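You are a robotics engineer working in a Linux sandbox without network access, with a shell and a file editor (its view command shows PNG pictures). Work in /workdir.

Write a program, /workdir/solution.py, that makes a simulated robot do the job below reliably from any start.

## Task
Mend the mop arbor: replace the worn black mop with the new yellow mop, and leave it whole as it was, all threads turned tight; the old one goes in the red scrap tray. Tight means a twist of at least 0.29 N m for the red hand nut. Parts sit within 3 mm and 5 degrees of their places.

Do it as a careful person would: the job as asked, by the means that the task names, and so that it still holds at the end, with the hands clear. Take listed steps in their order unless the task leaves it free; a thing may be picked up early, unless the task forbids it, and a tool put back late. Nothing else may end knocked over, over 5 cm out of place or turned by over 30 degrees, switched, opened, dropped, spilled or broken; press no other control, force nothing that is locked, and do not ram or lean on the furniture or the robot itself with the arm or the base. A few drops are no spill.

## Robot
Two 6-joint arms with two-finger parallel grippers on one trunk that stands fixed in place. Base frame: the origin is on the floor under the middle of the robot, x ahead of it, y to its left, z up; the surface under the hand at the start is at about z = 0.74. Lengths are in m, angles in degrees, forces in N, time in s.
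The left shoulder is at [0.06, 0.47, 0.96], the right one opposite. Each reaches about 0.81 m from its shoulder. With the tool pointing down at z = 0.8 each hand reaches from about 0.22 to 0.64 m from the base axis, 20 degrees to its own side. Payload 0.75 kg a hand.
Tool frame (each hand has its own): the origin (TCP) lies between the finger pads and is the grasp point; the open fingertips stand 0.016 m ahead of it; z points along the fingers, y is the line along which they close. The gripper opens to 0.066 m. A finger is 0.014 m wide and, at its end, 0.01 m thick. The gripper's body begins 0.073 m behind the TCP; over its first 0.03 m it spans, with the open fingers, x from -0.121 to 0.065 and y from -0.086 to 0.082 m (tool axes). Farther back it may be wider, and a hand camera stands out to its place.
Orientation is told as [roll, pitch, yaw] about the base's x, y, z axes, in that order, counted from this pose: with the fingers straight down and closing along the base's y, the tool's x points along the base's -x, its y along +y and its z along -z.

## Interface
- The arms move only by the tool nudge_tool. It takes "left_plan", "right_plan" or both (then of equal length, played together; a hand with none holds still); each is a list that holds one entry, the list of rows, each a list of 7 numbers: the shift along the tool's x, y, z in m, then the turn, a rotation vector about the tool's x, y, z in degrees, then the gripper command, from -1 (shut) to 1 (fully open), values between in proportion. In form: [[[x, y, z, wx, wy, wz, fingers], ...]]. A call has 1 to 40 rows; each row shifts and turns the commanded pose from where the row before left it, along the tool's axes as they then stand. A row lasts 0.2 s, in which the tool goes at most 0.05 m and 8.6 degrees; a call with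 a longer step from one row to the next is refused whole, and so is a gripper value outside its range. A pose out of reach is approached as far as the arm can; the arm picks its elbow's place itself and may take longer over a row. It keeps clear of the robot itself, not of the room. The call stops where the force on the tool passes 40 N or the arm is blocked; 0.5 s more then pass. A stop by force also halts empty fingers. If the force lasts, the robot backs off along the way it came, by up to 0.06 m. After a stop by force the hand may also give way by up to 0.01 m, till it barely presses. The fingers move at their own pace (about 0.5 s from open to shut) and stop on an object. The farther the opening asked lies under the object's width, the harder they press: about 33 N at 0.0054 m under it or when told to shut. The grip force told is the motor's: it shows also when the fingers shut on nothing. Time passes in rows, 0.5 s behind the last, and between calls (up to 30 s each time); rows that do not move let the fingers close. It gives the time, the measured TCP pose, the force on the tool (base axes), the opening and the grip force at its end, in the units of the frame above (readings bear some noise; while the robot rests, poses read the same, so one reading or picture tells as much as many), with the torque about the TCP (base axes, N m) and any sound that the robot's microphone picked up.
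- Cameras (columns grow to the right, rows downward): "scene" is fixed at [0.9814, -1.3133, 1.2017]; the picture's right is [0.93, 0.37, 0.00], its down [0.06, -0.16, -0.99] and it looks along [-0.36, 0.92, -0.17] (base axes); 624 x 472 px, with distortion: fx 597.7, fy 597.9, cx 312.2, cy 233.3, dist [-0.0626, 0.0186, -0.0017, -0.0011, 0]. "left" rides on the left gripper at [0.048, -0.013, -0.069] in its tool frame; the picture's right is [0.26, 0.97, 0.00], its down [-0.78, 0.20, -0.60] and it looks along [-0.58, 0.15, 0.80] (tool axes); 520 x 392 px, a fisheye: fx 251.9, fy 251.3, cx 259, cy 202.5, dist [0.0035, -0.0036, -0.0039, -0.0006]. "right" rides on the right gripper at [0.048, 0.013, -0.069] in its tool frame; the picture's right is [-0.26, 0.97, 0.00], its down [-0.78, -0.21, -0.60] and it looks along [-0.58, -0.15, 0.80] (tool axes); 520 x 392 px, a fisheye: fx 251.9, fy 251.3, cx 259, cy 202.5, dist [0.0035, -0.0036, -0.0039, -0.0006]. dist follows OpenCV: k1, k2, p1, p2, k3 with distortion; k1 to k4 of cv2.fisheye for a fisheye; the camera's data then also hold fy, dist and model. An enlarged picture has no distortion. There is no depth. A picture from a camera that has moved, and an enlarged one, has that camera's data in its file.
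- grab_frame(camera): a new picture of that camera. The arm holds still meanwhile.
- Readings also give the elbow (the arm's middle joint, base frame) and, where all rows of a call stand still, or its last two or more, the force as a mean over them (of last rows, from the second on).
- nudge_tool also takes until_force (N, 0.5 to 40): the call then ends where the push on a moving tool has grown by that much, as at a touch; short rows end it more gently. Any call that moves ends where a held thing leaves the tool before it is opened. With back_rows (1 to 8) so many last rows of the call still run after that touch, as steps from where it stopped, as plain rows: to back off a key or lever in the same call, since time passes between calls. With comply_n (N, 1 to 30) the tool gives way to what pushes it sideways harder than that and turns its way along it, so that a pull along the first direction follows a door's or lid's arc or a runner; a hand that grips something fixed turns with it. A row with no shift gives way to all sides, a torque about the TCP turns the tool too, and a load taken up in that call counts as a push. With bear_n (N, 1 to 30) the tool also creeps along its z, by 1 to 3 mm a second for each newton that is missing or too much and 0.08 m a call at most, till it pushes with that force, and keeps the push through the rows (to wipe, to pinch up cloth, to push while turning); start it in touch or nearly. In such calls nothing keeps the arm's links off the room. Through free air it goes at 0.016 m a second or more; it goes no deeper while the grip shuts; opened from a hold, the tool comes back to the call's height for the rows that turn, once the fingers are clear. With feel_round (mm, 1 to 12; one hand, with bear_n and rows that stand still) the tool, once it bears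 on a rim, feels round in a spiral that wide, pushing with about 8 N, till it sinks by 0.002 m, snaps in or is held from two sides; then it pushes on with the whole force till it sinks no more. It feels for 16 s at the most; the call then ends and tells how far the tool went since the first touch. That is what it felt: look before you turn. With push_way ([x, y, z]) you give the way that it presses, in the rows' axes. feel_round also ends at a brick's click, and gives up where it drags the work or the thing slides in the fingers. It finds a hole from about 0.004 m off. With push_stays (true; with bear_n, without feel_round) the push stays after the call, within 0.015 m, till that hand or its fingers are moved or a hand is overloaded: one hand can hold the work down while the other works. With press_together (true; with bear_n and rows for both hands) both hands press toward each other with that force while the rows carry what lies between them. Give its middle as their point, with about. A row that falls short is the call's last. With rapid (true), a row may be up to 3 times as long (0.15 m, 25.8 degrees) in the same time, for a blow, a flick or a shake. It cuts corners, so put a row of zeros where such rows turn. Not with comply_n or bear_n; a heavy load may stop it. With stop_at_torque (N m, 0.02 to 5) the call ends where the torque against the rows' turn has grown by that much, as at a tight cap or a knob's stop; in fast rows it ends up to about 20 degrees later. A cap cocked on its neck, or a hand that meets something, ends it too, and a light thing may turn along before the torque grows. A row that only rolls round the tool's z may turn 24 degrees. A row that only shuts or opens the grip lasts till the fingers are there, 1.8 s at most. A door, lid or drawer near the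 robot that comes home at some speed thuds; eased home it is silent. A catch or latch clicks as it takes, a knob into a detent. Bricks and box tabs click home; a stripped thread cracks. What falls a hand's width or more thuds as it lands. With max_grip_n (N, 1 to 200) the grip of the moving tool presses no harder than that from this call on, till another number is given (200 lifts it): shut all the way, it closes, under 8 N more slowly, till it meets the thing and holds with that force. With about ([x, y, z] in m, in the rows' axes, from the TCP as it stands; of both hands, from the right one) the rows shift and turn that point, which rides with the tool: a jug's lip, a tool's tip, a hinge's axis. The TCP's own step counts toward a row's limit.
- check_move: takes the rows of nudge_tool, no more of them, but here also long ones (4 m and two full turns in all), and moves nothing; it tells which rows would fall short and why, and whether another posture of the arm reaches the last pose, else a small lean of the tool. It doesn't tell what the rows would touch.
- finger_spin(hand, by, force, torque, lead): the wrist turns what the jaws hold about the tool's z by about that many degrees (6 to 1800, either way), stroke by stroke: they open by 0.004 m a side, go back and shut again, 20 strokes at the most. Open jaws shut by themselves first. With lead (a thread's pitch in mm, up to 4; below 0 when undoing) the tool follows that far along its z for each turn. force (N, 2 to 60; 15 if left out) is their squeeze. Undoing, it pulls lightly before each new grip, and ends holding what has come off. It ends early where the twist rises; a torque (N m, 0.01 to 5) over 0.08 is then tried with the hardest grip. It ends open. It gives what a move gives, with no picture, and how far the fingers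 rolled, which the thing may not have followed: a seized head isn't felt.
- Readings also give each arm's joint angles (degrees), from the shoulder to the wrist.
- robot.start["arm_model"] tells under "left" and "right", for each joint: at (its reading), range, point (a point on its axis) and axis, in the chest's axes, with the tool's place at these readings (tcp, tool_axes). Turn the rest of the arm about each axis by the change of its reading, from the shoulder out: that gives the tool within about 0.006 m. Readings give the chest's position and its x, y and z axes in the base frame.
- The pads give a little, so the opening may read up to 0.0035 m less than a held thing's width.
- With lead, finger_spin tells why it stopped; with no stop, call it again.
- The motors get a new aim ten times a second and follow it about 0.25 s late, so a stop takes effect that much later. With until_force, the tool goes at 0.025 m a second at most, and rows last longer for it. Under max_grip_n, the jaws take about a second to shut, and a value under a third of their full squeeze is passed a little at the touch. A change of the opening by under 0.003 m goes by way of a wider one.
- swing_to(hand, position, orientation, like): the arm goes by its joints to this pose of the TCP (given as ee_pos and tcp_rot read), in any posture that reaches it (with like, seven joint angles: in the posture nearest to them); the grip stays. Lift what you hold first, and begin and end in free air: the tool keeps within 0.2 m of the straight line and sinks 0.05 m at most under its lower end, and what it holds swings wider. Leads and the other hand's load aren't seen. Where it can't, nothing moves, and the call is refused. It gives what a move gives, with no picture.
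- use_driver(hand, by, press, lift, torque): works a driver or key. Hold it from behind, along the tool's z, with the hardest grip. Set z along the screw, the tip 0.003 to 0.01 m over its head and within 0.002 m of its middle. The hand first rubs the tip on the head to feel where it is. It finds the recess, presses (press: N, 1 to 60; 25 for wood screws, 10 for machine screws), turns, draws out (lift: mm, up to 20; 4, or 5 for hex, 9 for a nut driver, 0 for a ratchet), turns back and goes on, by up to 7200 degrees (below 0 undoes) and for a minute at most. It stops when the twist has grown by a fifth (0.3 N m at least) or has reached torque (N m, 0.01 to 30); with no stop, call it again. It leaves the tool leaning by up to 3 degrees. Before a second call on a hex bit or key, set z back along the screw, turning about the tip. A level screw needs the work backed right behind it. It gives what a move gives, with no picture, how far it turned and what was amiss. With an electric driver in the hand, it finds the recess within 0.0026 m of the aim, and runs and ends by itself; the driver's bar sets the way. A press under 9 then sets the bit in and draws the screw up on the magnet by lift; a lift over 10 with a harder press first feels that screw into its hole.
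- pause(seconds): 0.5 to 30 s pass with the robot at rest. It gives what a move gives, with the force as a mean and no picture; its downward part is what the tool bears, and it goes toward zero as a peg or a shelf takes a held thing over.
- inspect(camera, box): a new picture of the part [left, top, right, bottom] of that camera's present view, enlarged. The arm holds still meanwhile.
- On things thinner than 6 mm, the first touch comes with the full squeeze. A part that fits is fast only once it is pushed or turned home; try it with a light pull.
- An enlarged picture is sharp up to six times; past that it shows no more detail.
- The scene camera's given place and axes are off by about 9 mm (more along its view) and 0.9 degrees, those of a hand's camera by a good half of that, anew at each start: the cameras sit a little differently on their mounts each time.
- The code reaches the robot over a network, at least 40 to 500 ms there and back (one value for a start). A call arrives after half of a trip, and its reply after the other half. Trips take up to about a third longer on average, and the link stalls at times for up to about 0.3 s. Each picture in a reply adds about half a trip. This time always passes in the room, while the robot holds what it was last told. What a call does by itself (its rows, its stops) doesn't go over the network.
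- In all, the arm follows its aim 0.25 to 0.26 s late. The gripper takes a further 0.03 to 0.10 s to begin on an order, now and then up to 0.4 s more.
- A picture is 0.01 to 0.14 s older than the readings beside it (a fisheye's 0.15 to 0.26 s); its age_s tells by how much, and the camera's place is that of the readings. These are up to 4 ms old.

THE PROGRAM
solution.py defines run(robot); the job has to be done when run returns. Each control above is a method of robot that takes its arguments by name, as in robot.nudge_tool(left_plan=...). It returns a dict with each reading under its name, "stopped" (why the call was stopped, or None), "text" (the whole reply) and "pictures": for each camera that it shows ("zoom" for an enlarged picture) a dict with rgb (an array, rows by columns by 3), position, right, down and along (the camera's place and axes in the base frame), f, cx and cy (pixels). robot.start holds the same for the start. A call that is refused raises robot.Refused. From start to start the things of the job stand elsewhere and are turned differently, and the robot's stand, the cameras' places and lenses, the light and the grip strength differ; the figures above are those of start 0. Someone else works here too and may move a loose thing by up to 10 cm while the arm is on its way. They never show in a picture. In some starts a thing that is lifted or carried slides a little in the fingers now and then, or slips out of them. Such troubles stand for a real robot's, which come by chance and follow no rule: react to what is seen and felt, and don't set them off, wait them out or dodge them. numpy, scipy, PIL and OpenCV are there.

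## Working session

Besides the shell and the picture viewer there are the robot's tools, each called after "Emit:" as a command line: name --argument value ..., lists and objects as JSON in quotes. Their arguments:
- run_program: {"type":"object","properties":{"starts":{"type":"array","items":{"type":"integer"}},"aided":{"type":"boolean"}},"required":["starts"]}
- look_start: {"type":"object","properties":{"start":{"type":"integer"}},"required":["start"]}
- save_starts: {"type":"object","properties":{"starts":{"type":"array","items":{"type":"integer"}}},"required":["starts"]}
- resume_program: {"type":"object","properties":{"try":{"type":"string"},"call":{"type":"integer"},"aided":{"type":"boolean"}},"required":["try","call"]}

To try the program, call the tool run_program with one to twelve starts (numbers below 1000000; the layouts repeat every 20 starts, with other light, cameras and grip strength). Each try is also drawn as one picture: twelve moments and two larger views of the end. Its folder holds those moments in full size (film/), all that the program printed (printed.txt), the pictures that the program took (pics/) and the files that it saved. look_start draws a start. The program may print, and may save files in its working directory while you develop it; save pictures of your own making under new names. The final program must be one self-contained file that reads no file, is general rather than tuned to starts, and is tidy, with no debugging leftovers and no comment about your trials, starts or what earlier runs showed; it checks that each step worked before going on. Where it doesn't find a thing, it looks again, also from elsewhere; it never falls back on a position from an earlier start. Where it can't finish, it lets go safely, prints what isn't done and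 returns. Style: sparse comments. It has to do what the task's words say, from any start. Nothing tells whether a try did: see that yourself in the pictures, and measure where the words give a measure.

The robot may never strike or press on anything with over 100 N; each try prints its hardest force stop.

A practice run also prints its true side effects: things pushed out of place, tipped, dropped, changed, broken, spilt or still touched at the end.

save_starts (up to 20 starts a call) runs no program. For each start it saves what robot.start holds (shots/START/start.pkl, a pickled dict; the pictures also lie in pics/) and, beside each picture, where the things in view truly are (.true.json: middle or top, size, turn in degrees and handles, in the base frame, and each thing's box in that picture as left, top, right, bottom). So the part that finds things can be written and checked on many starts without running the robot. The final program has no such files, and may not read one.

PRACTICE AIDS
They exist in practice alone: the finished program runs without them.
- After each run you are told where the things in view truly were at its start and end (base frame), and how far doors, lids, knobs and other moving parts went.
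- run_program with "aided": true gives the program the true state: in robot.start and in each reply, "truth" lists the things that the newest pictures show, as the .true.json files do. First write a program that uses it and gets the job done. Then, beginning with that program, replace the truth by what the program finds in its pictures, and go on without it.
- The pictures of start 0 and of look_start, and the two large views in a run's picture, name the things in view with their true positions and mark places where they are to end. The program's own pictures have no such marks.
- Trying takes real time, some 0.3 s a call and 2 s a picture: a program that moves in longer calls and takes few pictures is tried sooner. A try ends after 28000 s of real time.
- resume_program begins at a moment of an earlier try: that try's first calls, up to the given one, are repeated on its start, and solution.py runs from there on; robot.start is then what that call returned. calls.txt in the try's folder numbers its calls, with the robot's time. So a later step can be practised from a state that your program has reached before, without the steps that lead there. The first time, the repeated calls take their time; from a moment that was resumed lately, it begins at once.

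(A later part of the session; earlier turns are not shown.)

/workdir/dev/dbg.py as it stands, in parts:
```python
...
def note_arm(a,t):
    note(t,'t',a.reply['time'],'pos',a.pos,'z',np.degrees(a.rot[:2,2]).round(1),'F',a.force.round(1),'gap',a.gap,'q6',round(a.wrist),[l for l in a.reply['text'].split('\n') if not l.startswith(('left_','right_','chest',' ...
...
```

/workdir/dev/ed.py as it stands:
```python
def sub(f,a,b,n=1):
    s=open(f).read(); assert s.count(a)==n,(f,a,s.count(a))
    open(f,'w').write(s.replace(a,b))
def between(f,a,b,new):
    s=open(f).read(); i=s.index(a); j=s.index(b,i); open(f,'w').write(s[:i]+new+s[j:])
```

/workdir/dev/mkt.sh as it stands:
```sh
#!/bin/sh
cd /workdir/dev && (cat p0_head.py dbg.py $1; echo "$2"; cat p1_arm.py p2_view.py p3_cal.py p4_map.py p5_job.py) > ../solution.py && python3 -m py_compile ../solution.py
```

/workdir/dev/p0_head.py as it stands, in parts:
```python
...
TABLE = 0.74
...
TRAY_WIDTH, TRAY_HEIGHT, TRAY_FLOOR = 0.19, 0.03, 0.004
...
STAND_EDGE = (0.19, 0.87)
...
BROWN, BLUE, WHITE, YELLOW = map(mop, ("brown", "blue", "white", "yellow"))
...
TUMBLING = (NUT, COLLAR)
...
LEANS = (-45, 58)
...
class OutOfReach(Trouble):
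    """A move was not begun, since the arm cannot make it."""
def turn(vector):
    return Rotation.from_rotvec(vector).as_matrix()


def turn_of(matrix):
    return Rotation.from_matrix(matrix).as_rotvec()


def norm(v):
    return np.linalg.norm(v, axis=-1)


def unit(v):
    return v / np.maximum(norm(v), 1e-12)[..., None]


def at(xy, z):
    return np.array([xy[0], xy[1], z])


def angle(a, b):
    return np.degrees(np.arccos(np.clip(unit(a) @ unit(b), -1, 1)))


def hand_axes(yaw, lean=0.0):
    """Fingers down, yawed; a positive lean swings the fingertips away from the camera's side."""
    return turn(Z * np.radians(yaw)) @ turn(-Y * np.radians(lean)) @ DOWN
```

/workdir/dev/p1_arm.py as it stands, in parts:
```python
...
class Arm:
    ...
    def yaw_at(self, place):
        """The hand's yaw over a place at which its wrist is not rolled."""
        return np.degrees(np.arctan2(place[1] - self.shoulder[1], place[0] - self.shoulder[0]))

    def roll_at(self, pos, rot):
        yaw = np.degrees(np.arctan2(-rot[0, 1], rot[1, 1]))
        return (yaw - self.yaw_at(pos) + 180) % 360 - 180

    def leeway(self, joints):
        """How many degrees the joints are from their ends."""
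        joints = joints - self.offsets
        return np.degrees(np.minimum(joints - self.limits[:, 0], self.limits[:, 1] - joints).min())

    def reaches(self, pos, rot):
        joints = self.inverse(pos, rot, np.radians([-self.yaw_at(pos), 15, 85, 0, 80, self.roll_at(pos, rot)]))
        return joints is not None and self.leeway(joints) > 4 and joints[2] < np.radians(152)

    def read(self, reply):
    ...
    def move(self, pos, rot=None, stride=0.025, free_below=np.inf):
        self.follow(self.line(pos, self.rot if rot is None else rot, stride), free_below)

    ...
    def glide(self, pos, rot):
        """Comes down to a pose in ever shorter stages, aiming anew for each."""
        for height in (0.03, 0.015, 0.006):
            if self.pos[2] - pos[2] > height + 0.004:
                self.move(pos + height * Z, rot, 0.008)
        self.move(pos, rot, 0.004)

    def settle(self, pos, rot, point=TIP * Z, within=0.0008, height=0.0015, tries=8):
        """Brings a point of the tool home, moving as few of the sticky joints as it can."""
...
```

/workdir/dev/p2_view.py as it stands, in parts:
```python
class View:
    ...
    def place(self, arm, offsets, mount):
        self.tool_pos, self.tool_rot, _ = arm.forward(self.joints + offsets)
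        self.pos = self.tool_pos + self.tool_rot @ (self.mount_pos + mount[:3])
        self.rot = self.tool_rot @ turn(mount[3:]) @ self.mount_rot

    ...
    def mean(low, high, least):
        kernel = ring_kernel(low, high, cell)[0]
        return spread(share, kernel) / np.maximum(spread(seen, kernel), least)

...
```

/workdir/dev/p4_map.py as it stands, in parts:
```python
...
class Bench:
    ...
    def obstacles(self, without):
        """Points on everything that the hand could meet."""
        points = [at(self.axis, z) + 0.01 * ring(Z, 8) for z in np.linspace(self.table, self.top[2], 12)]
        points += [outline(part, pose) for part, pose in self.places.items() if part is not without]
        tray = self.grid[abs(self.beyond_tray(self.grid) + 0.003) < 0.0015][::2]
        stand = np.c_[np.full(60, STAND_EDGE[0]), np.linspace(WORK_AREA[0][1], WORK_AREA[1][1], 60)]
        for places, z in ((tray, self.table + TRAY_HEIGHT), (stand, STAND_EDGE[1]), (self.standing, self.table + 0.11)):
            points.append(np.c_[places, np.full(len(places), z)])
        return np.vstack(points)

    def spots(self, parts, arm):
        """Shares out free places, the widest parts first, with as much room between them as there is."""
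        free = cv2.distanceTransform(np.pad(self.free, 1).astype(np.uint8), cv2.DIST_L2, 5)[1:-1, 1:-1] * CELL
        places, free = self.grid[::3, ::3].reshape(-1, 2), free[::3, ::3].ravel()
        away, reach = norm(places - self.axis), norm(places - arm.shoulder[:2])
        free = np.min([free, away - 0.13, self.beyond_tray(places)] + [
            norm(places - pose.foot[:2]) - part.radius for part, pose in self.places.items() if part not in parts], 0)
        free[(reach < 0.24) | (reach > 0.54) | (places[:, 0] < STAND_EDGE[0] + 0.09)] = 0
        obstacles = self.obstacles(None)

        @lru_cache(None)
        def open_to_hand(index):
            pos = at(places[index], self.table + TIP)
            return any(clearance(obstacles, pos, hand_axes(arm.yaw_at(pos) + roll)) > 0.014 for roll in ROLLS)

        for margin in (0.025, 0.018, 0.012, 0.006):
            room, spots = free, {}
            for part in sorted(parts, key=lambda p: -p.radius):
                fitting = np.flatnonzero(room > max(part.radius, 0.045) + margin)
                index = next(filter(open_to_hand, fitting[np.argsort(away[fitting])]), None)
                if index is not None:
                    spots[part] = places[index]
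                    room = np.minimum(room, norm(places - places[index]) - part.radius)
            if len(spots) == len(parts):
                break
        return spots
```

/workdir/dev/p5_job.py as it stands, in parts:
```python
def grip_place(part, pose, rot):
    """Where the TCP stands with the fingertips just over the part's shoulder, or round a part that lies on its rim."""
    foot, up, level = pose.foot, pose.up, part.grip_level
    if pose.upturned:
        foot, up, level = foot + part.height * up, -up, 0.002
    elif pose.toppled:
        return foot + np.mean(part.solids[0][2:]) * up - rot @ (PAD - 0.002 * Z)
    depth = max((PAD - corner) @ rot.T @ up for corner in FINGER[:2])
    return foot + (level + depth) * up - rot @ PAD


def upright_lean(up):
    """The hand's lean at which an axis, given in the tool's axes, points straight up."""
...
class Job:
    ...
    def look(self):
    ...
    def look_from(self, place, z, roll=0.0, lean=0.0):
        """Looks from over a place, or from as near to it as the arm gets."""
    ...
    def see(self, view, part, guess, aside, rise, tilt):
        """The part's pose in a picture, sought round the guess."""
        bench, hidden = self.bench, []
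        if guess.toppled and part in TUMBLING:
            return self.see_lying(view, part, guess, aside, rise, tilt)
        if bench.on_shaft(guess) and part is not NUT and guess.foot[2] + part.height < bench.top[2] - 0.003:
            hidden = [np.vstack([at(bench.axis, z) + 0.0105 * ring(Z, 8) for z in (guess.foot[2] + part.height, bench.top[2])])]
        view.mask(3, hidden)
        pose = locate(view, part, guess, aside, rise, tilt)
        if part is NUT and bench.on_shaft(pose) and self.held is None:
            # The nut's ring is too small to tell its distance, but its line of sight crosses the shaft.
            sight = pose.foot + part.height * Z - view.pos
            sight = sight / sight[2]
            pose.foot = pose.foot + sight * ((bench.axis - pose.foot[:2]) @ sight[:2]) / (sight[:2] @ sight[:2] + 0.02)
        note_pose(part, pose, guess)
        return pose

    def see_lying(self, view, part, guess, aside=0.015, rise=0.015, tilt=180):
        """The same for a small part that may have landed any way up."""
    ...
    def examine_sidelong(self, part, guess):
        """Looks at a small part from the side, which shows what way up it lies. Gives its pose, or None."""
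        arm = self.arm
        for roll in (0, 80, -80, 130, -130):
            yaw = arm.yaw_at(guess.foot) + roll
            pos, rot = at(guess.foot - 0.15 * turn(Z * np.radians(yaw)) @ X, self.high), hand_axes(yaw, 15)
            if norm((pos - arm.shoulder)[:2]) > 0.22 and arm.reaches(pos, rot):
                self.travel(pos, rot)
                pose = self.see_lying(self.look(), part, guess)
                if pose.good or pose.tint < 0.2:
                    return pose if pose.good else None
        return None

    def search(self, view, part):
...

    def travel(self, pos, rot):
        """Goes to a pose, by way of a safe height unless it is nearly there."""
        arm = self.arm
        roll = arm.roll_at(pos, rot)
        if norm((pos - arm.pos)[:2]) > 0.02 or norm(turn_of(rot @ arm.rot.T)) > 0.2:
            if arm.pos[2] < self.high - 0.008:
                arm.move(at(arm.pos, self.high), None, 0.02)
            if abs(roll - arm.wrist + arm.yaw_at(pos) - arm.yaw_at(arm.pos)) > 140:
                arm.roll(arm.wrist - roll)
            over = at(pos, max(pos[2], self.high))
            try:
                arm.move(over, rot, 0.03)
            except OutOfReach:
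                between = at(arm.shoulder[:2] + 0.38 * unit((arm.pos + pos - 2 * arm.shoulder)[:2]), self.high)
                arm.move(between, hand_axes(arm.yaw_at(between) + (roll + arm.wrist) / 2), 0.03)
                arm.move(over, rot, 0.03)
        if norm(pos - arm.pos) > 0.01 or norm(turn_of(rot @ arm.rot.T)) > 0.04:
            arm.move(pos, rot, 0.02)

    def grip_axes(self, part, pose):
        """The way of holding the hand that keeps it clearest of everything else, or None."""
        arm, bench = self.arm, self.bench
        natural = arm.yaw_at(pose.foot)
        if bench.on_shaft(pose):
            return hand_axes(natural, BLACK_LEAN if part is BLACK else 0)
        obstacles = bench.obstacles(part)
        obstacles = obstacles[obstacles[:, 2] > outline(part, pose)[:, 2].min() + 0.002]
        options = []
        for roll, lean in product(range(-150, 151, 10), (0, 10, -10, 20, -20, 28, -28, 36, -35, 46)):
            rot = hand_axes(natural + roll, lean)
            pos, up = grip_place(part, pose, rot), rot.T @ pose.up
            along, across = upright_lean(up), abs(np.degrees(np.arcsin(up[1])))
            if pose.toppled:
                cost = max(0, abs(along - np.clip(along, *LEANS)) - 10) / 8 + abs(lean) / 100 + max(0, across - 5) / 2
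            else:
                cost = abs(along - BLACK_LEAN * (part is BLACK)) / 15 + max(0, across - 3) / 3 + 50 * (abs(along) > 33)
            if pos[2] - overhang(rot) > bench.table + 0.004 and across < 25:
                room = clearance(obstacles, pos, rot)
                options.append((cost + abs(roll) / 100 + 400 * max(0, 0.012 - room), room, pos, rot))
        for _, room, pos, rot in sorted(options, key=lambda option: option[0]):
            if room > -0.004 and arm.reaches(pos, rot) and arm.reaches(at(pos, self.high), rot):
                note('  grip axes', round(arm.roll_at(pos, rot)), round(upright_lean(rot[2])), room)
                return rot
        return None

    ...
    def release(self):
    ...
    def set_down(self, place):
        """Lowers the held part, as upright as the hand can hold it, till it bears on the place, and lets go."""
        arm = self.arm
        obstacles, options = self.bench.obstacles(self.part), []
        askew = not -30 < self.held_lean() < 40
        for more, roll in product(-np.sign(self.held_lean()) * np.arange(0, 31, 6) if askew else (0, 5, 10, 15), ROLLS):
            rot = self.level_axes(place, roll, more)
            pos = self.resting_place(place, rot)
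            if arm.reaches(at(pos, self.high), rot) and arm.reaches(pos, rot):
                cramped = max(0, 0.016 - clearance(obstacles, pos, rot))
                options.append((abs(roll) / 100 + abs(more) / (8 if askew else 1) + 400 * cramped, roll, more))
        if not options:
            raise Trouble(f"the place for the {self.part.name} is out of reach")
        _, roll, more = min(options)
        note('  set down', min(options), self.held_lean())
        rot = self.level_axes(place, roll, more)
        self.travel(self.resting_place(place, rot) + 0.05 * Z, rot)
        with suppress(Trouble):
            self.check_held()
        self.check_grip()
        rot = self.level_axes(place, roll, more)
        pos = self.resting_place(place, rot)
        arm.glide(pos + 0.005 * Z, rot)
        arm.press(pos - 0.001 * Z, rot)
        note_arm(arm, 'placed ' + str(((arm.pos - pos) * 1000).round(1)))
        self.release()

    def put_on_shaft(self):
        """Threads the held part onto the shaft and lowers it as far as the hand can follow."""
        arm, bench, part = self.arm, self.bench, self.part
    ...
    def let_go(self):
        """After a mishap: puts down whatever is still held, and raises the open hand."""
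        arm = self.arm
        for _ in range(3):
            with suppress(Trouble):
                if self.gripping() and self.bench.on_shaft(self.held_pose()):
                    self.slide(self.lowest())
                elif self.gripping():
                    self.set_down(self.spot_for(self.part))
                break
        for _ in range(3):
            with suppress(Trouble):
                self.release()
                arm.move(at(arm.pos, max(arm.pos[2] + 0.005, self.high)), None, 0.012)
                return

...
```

View /workdir/runs/023_start4/film.png

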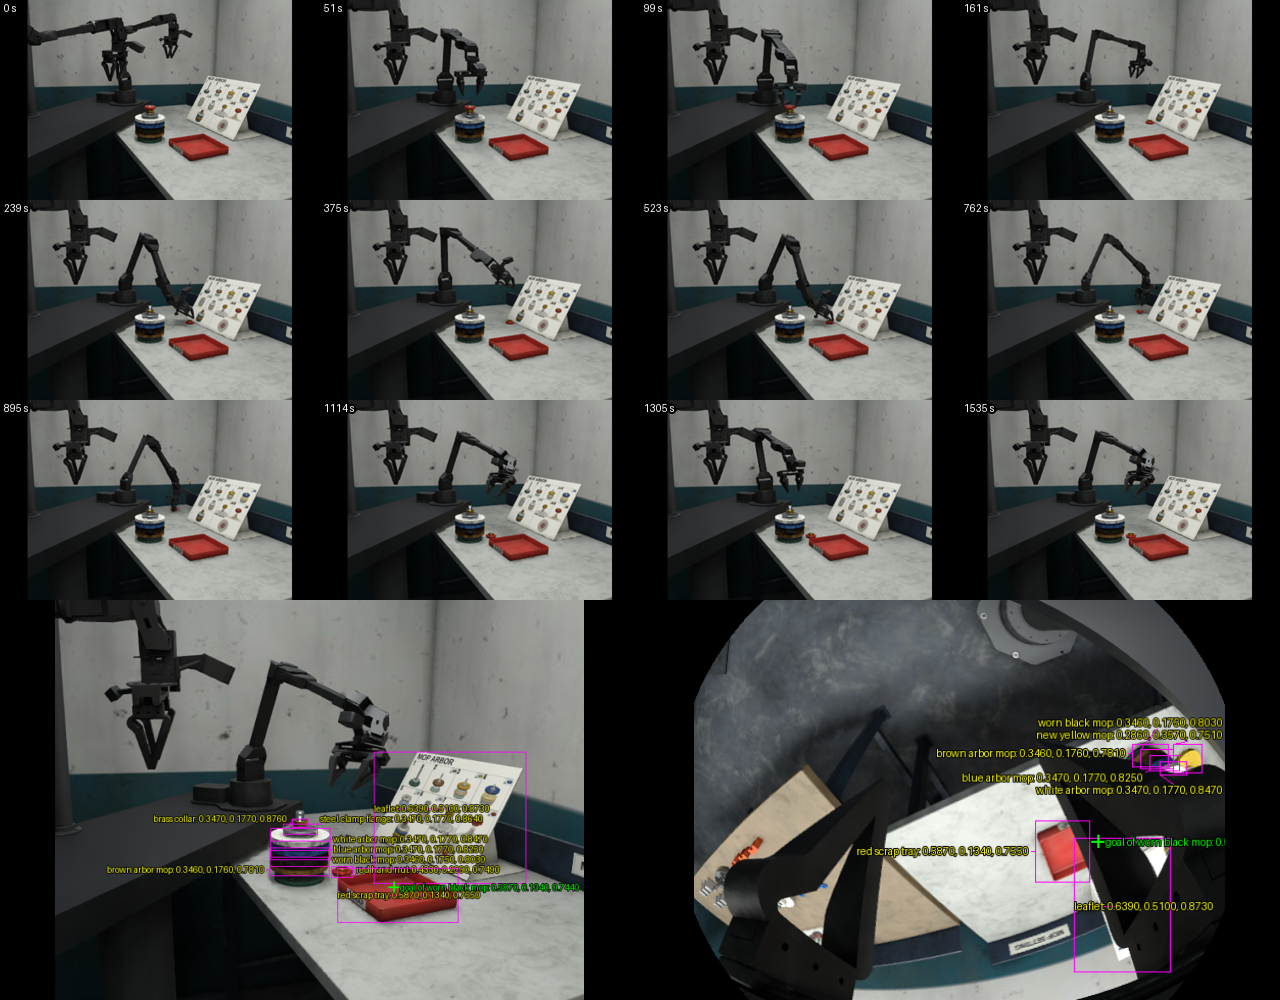

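```bash
cd /workdir/dev; python3 - <<'E'
from ed import *
f='p1_arm.py'
sub(f,'''        return joints is not None and self.leeway(joints) > 4 and joints[2] < np.radians(152)
''','''        # A straight elbow or a straight wrist would make the joints race.
        return joints is not None and self.leeway(joints) > 4 and joints[2] < np.radians(152) and joints[4] > np.radians(15)
''')
f='p4_map.py'
sub(f,'''        for places, z in ((tray, self.table + TRAY_HEIGHT), (stand, STAND_EDGE[1]), (self.standing, self.table + 0.11)):
''','''        for places, z in ((tray, self.table + TRAY_HEIGHT), (stand, STAND_EDGE[1]),
                          (self.standing, self.table + 0.02), (self.standing, self.table + 0.11)):
''')
sub(f,'''"""Shares out free places, the widest parts first, with as much room between them as there is."""''',
 '''"""Shares out free places with as much room between them as there is; parts that tumble get the nearest."""''')
sub(f,'''        for margin in (0.025, 0.018, 0.012, 0.006):
            room, spots = free, {}
            for part in sorted(parts, key=lambda p: -p.radius):
''','''        widest = sorted(parts, key=lambda part: (-part.radius, part is not WHITE))
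        tumbling = sorted(widest, key=lambda part: part not in TUMBLING)
        for order, margin in chain(product([tumbling], (0.025, 0.018, 0.012)), product([widest], (0.018, 0.012, 0.006))):
            room, spots = free, {}
            for part in order:
''')
f='p5_job.py'
between(f,"    def travel(self, pos, rot):","    def grip_axes(self",'''    def aloft(self, place, rot):
        """The hand's axes at the safe height over a place: those given, or with less lean. None if out of reach."""
        lean = angle(rot[:, 2], -Z)
        for limit in (lean, 28, 15, 0):
            eased = turn(unit(np.cross(Z, rot[:, 2])) * np.radians(max(0, lean - limit))) @ rot
            if self.arm.reaches(at(place, max(place[2], self.high)), eased):
                return eased
        return None

    def approachable(self, pos, rot):
        return self.arm.reaches(pos, rot) and self.arm.reaches(pos + 0.1 * Z, rot) and self.aloft(pos, rot) is not None

    def climb(self, pos, rot):
        """Goes straight up or down; the lean changes only well above the table."""
        arm = self.arm
        level = self.bench.table + 0.12 if self.bench else TABLE
        if angle(rot[:, 2], arm.rot[:, 2]) > 8 and (pos[2] - level) * (arm.pos[2] - level) < 0:
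            arm.move(at(pos, level), rot if pos[2] < level else None, 0.02)
        arm.move(pos, rot, 0.02)

    def rise(self):
        arm = self.arm
        if arm.pos[2] < self.high - 0.015:
            rot = self.aloft(arm.pos, arm.rot)
            self.climb(at(arm.pos, self.high), arm.rot if rot is None else rot)

    def travel(self, pos, rot):
        """Goes to a pose, by way of the safe height unless it is nearly there."""
        arm = self.arm
        if norm((pos - arm.pos)[:2]) > 0.02 or norm(turn_of(rot @ arm.rot.T)) > 0.2:
            over, eased = at(pos, max(pos[2], self.high)), self.aloft(pos, rot)
            if eased is None:
                raise OutOfReach("a pose is out of reach")
            self.rise()
            rolls = np.array([arm.roll_at(arm.pos, arm.rot), arm.roll_at(over, eased)])
            try:
                if abs(rolls[1] - rolls[0] + arm.yaw_at(over) - arm.yaw_at(arm.pos)) > 150:
                    raise OutOfReach("the wrist has to go the long way round")
                arm.move(over, eased, 0.03)
            except OutOfReach:
                between = at(arm.shoulder[:2] + 0.38 * unit((arm.pos + pos - 2 * arm.shoulder)[:2]), self.high)
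                arm.move(between, hand_axes(arm.yaw_at(between) + rolls.mean()), 0.03)
                arm.move(over, eased, 0.03)
        if norm(pos - arm.pos) > 0.01 or norm(turn_of(rot @ arm.rot.T)) > 0.04:
            self.climb(pos, rot)

''')
sub(f,"if room > -0.004 and arm.reaches(pos, rot) and arm.reaches(at(pos, self.high), rot):","if room > -0.004 and self.approachable(pos, rot):")
sub(f,"            if arm.reaches(at(pos, self.high), rot) and arm.reaches(pos, rot):","            if self.approachable(pos, rot):")
sub(f,"cost = max(0, abs(along - np.clip(along, *LEANS)) - 10) / 8","cost = max(0, abs(along - np.clip(along, *LEANS)) - 15) / 8")
sub(f,'''        if pose.toppled:
            pose = self.see(self.look(), part, pose, 0.01, 0.006, 10)
        for _ in range(3 if pose.good else 0):
''','''        if pose.toppled:
            arm.glide(grip_place(part, pose, rot), rot)
            arm.settle(grip_place(part, pose, rot), rot, within=0.0015, tries=3)
            note_arm(arm, 'down blind ' + str(((grip_place(part, pose, rot) - arm.pos) * 1000).round(1)))
            return pose
        for _ in range(3):
''')
sub(f,'''        if guess.toppled and part in TUMBLING:
            return self.see_lying(view, part, guess, aside, rise, tilt)
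''','')
sub(f,'''                if pose.good or pose.tint < 0.2:
                    return pose if pose.good else None
        return None
''','''                if pose.good and pose.toppled:
                    above = self.see_lying(self.look_from(pose.foot, self.high - 0.02, 0, -15), part, pose, 0.008, 0.008, 10)
                    return above if above.good else pose
                if pose.good or pose.tint < 0.2:
                    return pose if pose.good else None
        return None
''')
sub(f,'''                self.release()
                arm.move(at(arm.pos, max(arm.pos[2] + 0.005, self.high)), None, 0.012)
                return
''','''                self.release()
                self.rise()
                return
''')
sub(f,'''raises the open hand."""
        arm = self.arm
''','''raises the open hand."""
''')
E
grep -n "def look_from" -A 12 p5_job.py; OMP_NUM_THREADS=1 python3 t12.py 020_start0 020_start1 020_start2 020_start3 020_start4 020_start5 021_start6 019_start7 021_start8 021_start9 021_start10 021_start11 021_start12 021_start13 021_start14; python3 -c "
import cv2; i=cv2.imread('/tmp/m.png'); cv2.imwrite('/tmp/m.png',cv2.resize(i,None,fx=0.7,fy=0.7,interpolation=cv2.INTER_AREA))"
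```

```text
40:    def look_from(self, place, z, roll=0.0, lean=0.0):
41-        """Looks from over a place, or from as near to it as the arm gets."""
42-        arm = self.arm
43-        way = np.asarray(place)[:2] - arm.shoulder[:2]
44-        rot = hand_axes(arm.yaw_at(place) + roll, lean)
45-        for reach in np.arange(max(norm(way), 0.25), 0.2, -0.02):
46-            pos = at(arm.shoulder[:2] + reach * unit(way), z)
47-            if arm.reaches(pos, rot):
48-                self.travel(pos, rot)
49-                return self.look()
50-        raise Trouble("a place to look from is out of reach")
51-
52-    def lookouts(self):
```

View /tmp/m.png

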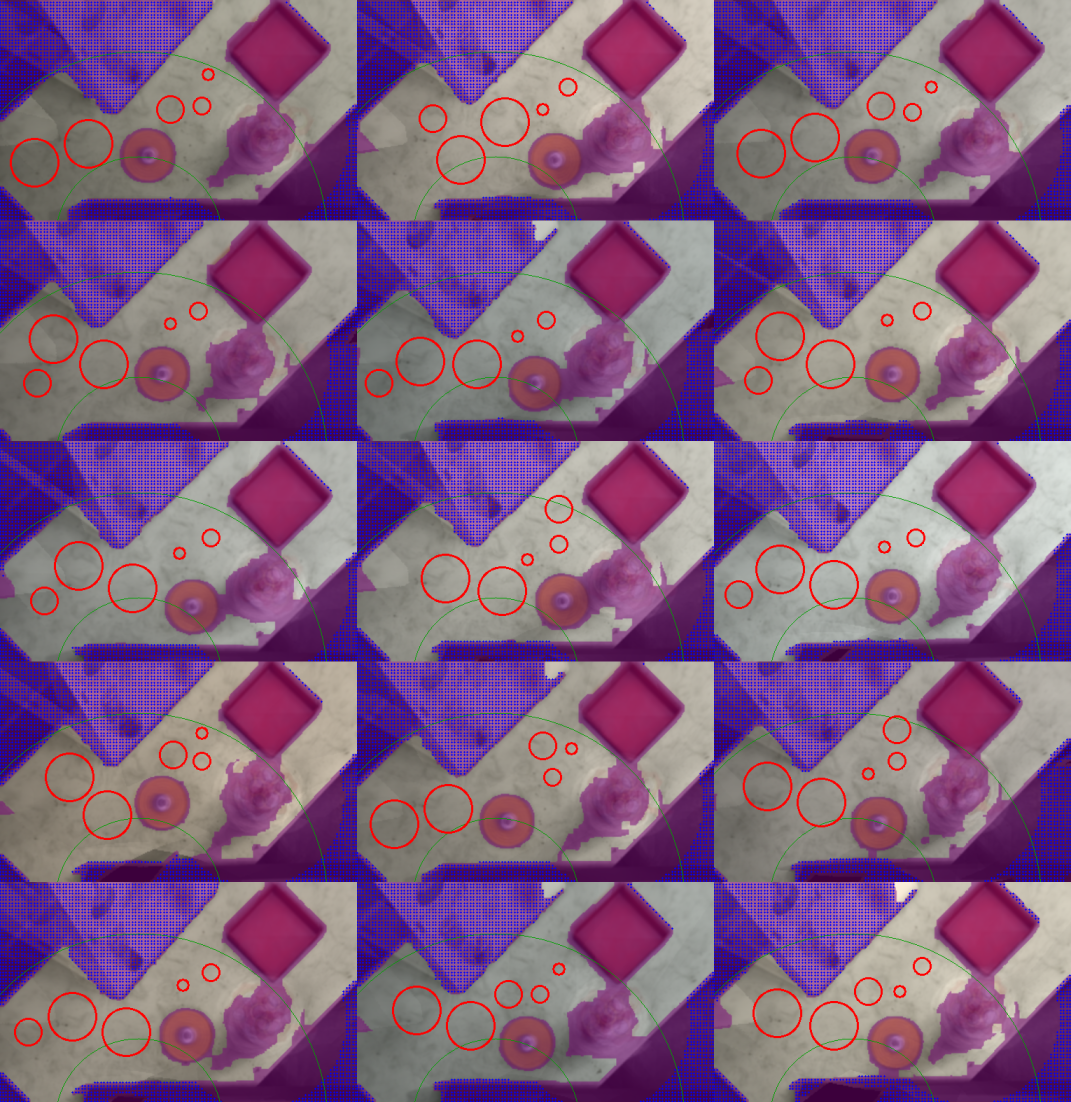

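```bash
cd /workdir; cat dev/mk.sh; sh dev/mk.sh; wc -l dev/p*.py dev/dbg.py solution.py; cat dev/p0_head.py dev/p1_arm.py
```

```text
#!/bin/sh
cd /workdir/dev && cat p0_head.py dbg.py p1_arm.py p2_view.py p3_cal.py p4_map.py p5_job.py > ../solution.py && python3 -m py_compile ../solution.py
   133 dev/p0_head.py
   180 dev/p1_arm.py
   371 dev/p2_view.py
    66 dev/p3_cal.py
   165 dev/p4_map.py
   658 dev/p5_job.py
    40 dev/dbg.py
  1613 solution.py
  3226 total
"""Replace the worn mop on a polishing arbor, using the left arm and its hand camera."""
from contextlib import suppress
from dataclasses import dataclass, replace
from functools import lru_cache
from itertools import chain, product

import cv2
import numpy as np
from scipy.optimize import least_squares
from scipy.spatial.transform import Rotation

X, Y, Z = np.eye(3)
DOWN = np.diag([-1.0, 1.0, -1.0])
TABLE = 0.74
WORK_AREA = ((0.12, -0.15), (0.75, 0.87))
CELL = 0.003
TRAY_WIDTH, TRAY_HEIGHT, TRAY_FLOOR = 0.19, 0.03, 0.004
FULL_GAP = 0.066
TIP = 0.016
PAD = np.array([0.002, 0.0, 0.012])
PALM = 0.073
PITCH, THREAD_LENGTH = 0.0015, 0.006
TIGHTENING = 0.45
JOINT_LAG = np.radians([0.25, 0.7, 0.5, 0.25, 0.19, 0.3])
JOINT_SLOP = np.radians([0.06, 0.14, 0.12, 0.2, 0.08, 0.1])
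FINGER = np.array([[-0.002, 0.0, 0.016], [0.009, 0.0, 0.016], [0.009, 0.003, 0.016], [-0.002, 0.003, 0.016],
                   [-0.023, 0.004, -0.055], [0.022, 0.004, -0.055], [0.027, 0.006, -0.047], [0.027, 0.027, -0.047],
                   [-0.023, 0.028, -0.055], [0.02, 0.006, -0.075], [0.02, 0.028, -0.075], [-0.02, 0.006, -0.075]])
# Boxes in the tool's axes round the gripper's body, its camera, the open fingers and their tips.
HAND = np.array([[[-0.121, -0.086, -1.0], [0.065, 0.082, -PALM]], [[0.025, -0.04, -1.0], [0.072, 0.015, -0.055]],
                 [[-0.025, -0.062, -1.0], [0.027, 0.062, -0.035]], [[-0.006, -0.046, -1.0], [0.012, 0.046, TIP]]])
STAND_EDGE = (0.19, 0.87)


@dataclass(frozen=True)
class Part:
    """A round part; heights count from its foot.

    solids: (colour, radius, bottom, top) of its cylinders, the widest first
    rims: (radius, top, bottom) of the circles that show in a picture
    band: (inner radius, outer radius, height) of the ring that has its main colour
    """
    name: str
    solids: tuple
    rims: tuple
    band: tuple
    grip_width: float
    grip_level: float

    @property
    def colour(self):
        return self.solids[0][0]

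    @property
    def radius(self):
        return self.solids[0][1]

    @property
    def height(self):
        return max(solid[3] for solid in self.solids)


def mop(colour, radius=0.0697):
    return Part(colour + " mop", ((colour, radius, 0.0, 0.012), ("steel", 0.025, 0.012, 0.022)),
                ((radius, 0.012, 0.0), (0.0247, 0.022, 0.012), (0.011, 0.022, 0.022)),
                (0.032, 0.064, 0.012), 0.05, 0.0135)


BROWN, BLUE, WHITE, YELLOW = map(mop, ("brown", "blue", "white", "yellow"))
BLACK = mop("black", 0.0685)
FLANGE = Part("clamp flange", (("steel", 0.0397, 0.0, 0.004), ("steel", 0.022, 0.004, 0.012)),
              ((0.0397, 0.004, 0.0), (0.0218, 0.012, 0.004), (0.0107, 0.012, 0.012)),
              (0.025, 0.038, 0.004), 0.044, 0.005)
COLLAR = Part("collar", (("brass", 0.018, 0.0, 0.012),),
              ((0.0178, 0.012, 0.0), (0.0178, 0.012, 0.012), (0.0107, 0.012, 0.012)),
              (0.012, 0.017, 0.012), 0.036, 0.0025)
NUT = Part("hand nut", (("red", 0.024, 0.0105, 0.0179), ("brass", 0.0148, 0.0, 0.018)),
           ((0.0144, 0.018, 0.018), (0.0105, 0.018, 0.018)),
           (0.016, 0.023, 0.018), 0.051, 0.005)
TOP_MOP = Part("top mop", WHITE.solids, WHITE.rims[:1], WHITE.band, 0.05, 0.0135)
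BORE = 0.0105
STACK = (BROWN, BLACK, BLUE, WHITE, FLANGE, COLLAR, NUT)
PARKED = (NUT, COLLAR, FLANGE, WHITE, BLUE)
TUMBLING = (NUT, COLLAR)
BLACK_LEAN = 28
LEANS = (-45, 58)
ROLLS = (0, 30, -30, 60, -60, 90, -90, 120, -120)
SEAT = dict(zip(STACK, 0.03 + np.cumsum([0.0] + [part.height for part in STACK[:-1]])))
SEAT[YELLOW] = SEAT[BLACK]
SHAFT_TOP = SEAT[NUT] + 0.02


class Trouble(Exception):
    """A step did not work out."""


class Stopped(Trouble):
    """The robot ended a move early."""


class OutOfReach(Trouble):
    """A move was not begun, since the arm cannot make it."""


def turn(vector):
    return Rotation.from_rotvec(vector).as_matrix()


def turn_of(matrix):
    return Rotation.from_matrix(matrix).as_rotvec()


def norm(v):
    return np.linalg.norm(v, axis=-1)


def unit(v):
    return v / np.maximum(norm(v), 1e-12)[..., None]


def at(xy, z):
    return np.array([xy[0], xy[1], z])


def angle(a, b):
    return np.degrees(np.arccos(np.clip(unit(a) @ unit(b), -1, 1)))


def hand_axes(yaw, lean=0.0):
    """Fingers down, yawed; a positive lean swings the fingertips away from the camera's side."""
    return turn(Z * np.radians(yaw)) @ turn(-Y * np.radians(lean)) @ DOWN


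def rows_between(pos, rot, next_pos, next_rot):
    shift, swing = rot.T @ (next_pos - pos), turn_of(rot.T @ next_rot)
    count = int(max(norm(shift) / 0.048, np.degrees(norm(swing)) / 8.4)) + 1
    return [np.r_[turn(-swing * i / count) @ shift, np.degrees(swing)] / count for i in range(count)]


class Arm:
    """One arm. Its pose is the reading corrected by the joint offsets that the camera finds."""

    def __init__(self, robot, side):
        self.robot, self.side = robot, side
        model = robot.start["arm_model"][side]
        chest, axes = np.array(robot.start["chest position"]), np.array(robot.start["chest axes"])
        self.used = [i for i, (low, high) in enumerate(model["range"]) if high > low]
        self.home = np.radians(model["at"])[self.used]
        self.limits = np.radians(model["range"])[self.used]
        self.points = chest + np.array(model["point"])[self.used] @ axes
        self.spins = unit(np.array(model["axis"])[self.used] @ axes)
        self.home_pos = chest + np.array(model["tcp"]) @ axes
        self.home_rot = Rotation.from_matrix((np.array(model["tool_axes"]) @ axes).T).as_matrix()
        self.shoulder = self.points[1]
        self.offsets = np.zeros(6)
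        self.lead = np.zeros(6)
        self.fingers = 1.0
        self.read(robot.start)

    def forward(self, joints):
        """The tool's place, its axes and the Jacobian."""
        rot, shift, spins, points = np.eye(3), np.zeros(3), [], []
        for step, spin, point in zip(turn(self.spins * (joints - self.home)[:, None]), self.spins, self.points):
            spins.append(rot @ spin)
            points.append(rot @ point + shift)
            shift, rot = shift + rot @ (point - step @ point), rot @ step
        pos = rot @ self.home_pos + shift
        return pos, rot @ self.home_rot, np.vstack([np.cross(spins, pos - np.array(points)).T, np.transpose(spins)])

    def inverse(self, pos, rot, joints):
        """The joint angles for a pose, or None where it is out of reach."""
        for _ in range(40):
            p, r, jacobian = self.forward(joints)
            miss = np.r_[pos - p, turn_of(rot @ r.T)]
            if norm(miss) < 1e-6:
                return joints
            step = np.linalg.solve(jacobian.T @ jacobian + 1e-7 * np.eye(6), jacobian.T @ miss)
            joints = joints + step * min(1.0, 0.3 / abs(step).max())
        return None

    def yaw_at(self, place):
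        """The hand's yaw over a place at which its wrist is not rolled."""
        return np.degrees(np.arctan2(place[1] - self.shoulder[1], place[0] - self.shoulder[0]))

    def roll_at(self, pos, rot):
        yaw = np.degrees(np.arctan2(-rot[0, 1], rot[1, 1]))
        return (yaw - self.yaw_at(pos) + 180) % 360 - 180

    def leeway(self, joints):
        """How many degrees the joints are from their ends."""
        joints = joints - self.offsets
        return np.degrees(np.minimum(joints - self.limits[:, 0], self.limits[:, 1] - joints).min())

    def reaches(self, pos, rot):
        joints = self.inverse(pos, rot, np.radians([-self.yaw_at(pos), 15, 85, 0, 80, self.roll_at(pos, rot)]))
        # A straight elbow or a straight wrist would make the joints race.
        return joints is not None and self.leeway(joints) > 4 and joints[2] < np.radians(152) and joints[4] > np.radians(15)

    def read(self, reply):
        side = self.side
        self.reply = reply
        self.read_pos = np.array(reply[side + "_ee_pos"])
        self.read_rot = Rotation.from_euler("xyz", reply[side + "_tcp_rot"], degrees=True).as_matrix() @ DOWN
        coarse = np.radians(reply[side + "_joint angles"])[self.used]
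        fine = self.inverse(self.read_pos, self.read_rot, coarse)
        self.joints = coarse if fine is None or abs(fine - coarse).max() > 0.02 else fine
        self.gap = reply[side + "_finger_gap"]
        self.force = np.array(reply.get(side + "_mean force", reply[side + "_force"]))
        self.twist = -np.array(reply[side + "_moment"]) @ self.read_rot[:, 2]
        self.wrist = np.degrees(self.joints[5] + self.offsets[5])
        self.pos, self.rot, _ = self.forward(self.joints + self.offsets)

    def send(self, rows, **options):
        for first in range(0, len(rows), 40):
            plan = [[float(v) for v in row] + [self.fingers] for row in rows[first:first + 40]]
            try:
                reply = self.robot.nudge_tool(**{self.side + "_plan": [plan]}, **options)
            except self.robot.Refused as refusal:
                raise Trouble(f"a move was refused: {refusal}") from refusal
            self.read(reply)
            note_send(self, plan, options, reply)
            if reply["stopped"] or "out of reach" in reply["text"]:
                self.lead[:] = 0
                raise Stopped(reply["stopped"] or "a move fell short")

    def follow(self, path, free_below=np.inf):
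        """Goes through joint angles. Each command leads its joint by the friction lag, and by more where it pushes."""
        joints, rows, travel = self.joints, [], np.zeros(6)
        p, r, _ = self.forward(joints + self.lead * JOINT_LAG)
        for goal in path:
            step, joints = goal - joints, goal
            self.lead = np.clip(np.clip(self.lead, -1, 1) + step / np.radians(0.08), -1, 1)
            travel = step + travel * (step * travel >= 0)
            p_next, r_next, _ = self.forward(joints + self.lead * JOINT_LAG)
            rows += rows_between(p, r, p_next, r_next)
            p, r = p_next, r_next
        self.send(rows)
        self.lead = self.lead + (joints - self.joints) / JOINT_LAG
        if norm(self.force) < free_below:
            self.lead = np.where(abs(travel) > np.radians(1), np.sign(travel), np.clip(self.lead, -1, 1))
            self.lead[0] *= 0.3 if abs(travel[0]) > np.radians(5) else 1

    def rest(self, rows=1, **options):
        """Stands still without pushing."""
        before = self.joints
        p, r, _ = self.forward(before + self.lead * JOINT_LAG)
        self.send(rows_between(p, r, *self.forward(before)[:2]) + [np.zeros(6)] * (rows - 1), **options)
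        self.lead = (before - self.joints) / JOINT_LAG

    def roll(self, degrees, pitch=0.0, step=22.0, **options):
        """Rolls clockwise as seen from above, following a thread of that pitch."""
        count, before = int(abs(degrees) / step) + 1, self.joints
        self.send([[0, 0, pitch * degrees / 360 / count, 0, 0, degrees / count]] * count, **options)
        self.lead = np.r_[(self.lead + (before - self.joints) / JOINT_LAG)[:5], -np.sign(degrees)]

    def line(self, pos, rot, stride):
        swing = turn_of(self.rot.T @ rot)
        count = int(max(1, np.ceil(norm(pos - self.pos) / stride), np.ceil(np.degrees(norm(swing)) / 6.0)))
        joints, path = self.joints + self.offsets, []
        for share in np.arange(1, count + 1) / count:
            joints = self.inverse(self.pos + share * (pos - self.pos), self.rot @ turn(share * swing), joints)
            if joints is None or self.leeway(joints) < -1:
                raise OutOfReach("a pose is out of reach")
            path.append(joints - self.offsets)
        return path

    def move(self, pos, rot=None, stride=0.025, free_below=np.inf):
        self.follow(self.line(pos, self.rot if rot is None else rot, stride), free_below)

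    def press(self, pos, rot=None):
        """A slow move that may end in touch."""
        self.move(pos, rot, 0.003, 0)

    def glide(self, pos, rot):
        """Comes down to a pose in ever shorter stages, aiming anew for each."""
        for height in (0.03, 0.015, 0.006):
            if self.pos[2] - pos[2] > height + 0.004:
                self.move(pos + height * Z, rot, 0.008)
        self.move(pos, rot, 0.004)

    def settle(self, pos, rot, point=TIP * Z, within=0.0008, height=0.0015, tries=8):
        """Brings a point of the tool home, moving as few of the sticky joints as it can."""
        goal = pos + rot @ point
        for _ in range(tries):
            lever = self.rot @ point
            miss = np.r_[goal - self.pos - lever, turn_of(rot @ self.rot.T)]
            scale = np.array([within, within, height, 0.014, 0.014, 0.05])
            if max(norm(miss[:2]) / within, abs(miss[2]) / height, norm(miss[3:5]) / 0.016) < 1:
                return True
            if norm(miss[:3]) > 0.006 or norm(miss[3:]) > 0.05:
                self.move(pos, rot, 0.012)
                continue
            jacobian = self.forward(self.joints + self.offsets)[2]
            jacobian[:3] += np.cross(jacobian[3:].T, lever).T
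            best = None
            for choice in range(63, 0, -1):
                free = (choice >> np.arange(6)) % 2 == 1
                step = np.zeros(6)
                step[free] = np.linalg.lstsq(jacobian[:, free] / scale[:, None], miss / scale, rcond=None)[0]
                slop = JOINT_SLOP * free * np.where(step * self.lead > 0, 1.0, 1.6)
                cost = (((jacobian @ step - miss) / scale) ** 2).sum() + ((jacobian * slop / scale[:, None]) ** 2).sum()
                if best is None or cost < best[0] and abs(step).max() < 0.05:
                    best = cost, step
            self.follow([self.joints + best[1]] * 2)
        return False

    def grip(self, gap, **options):
        if abs(self.lead).max() > 1.2:
            self.rest()
        self.fingers = float(np.clip(2 * gap / FULL_GAP - 1, -1, 1))
        self.rest(2, **options)
```

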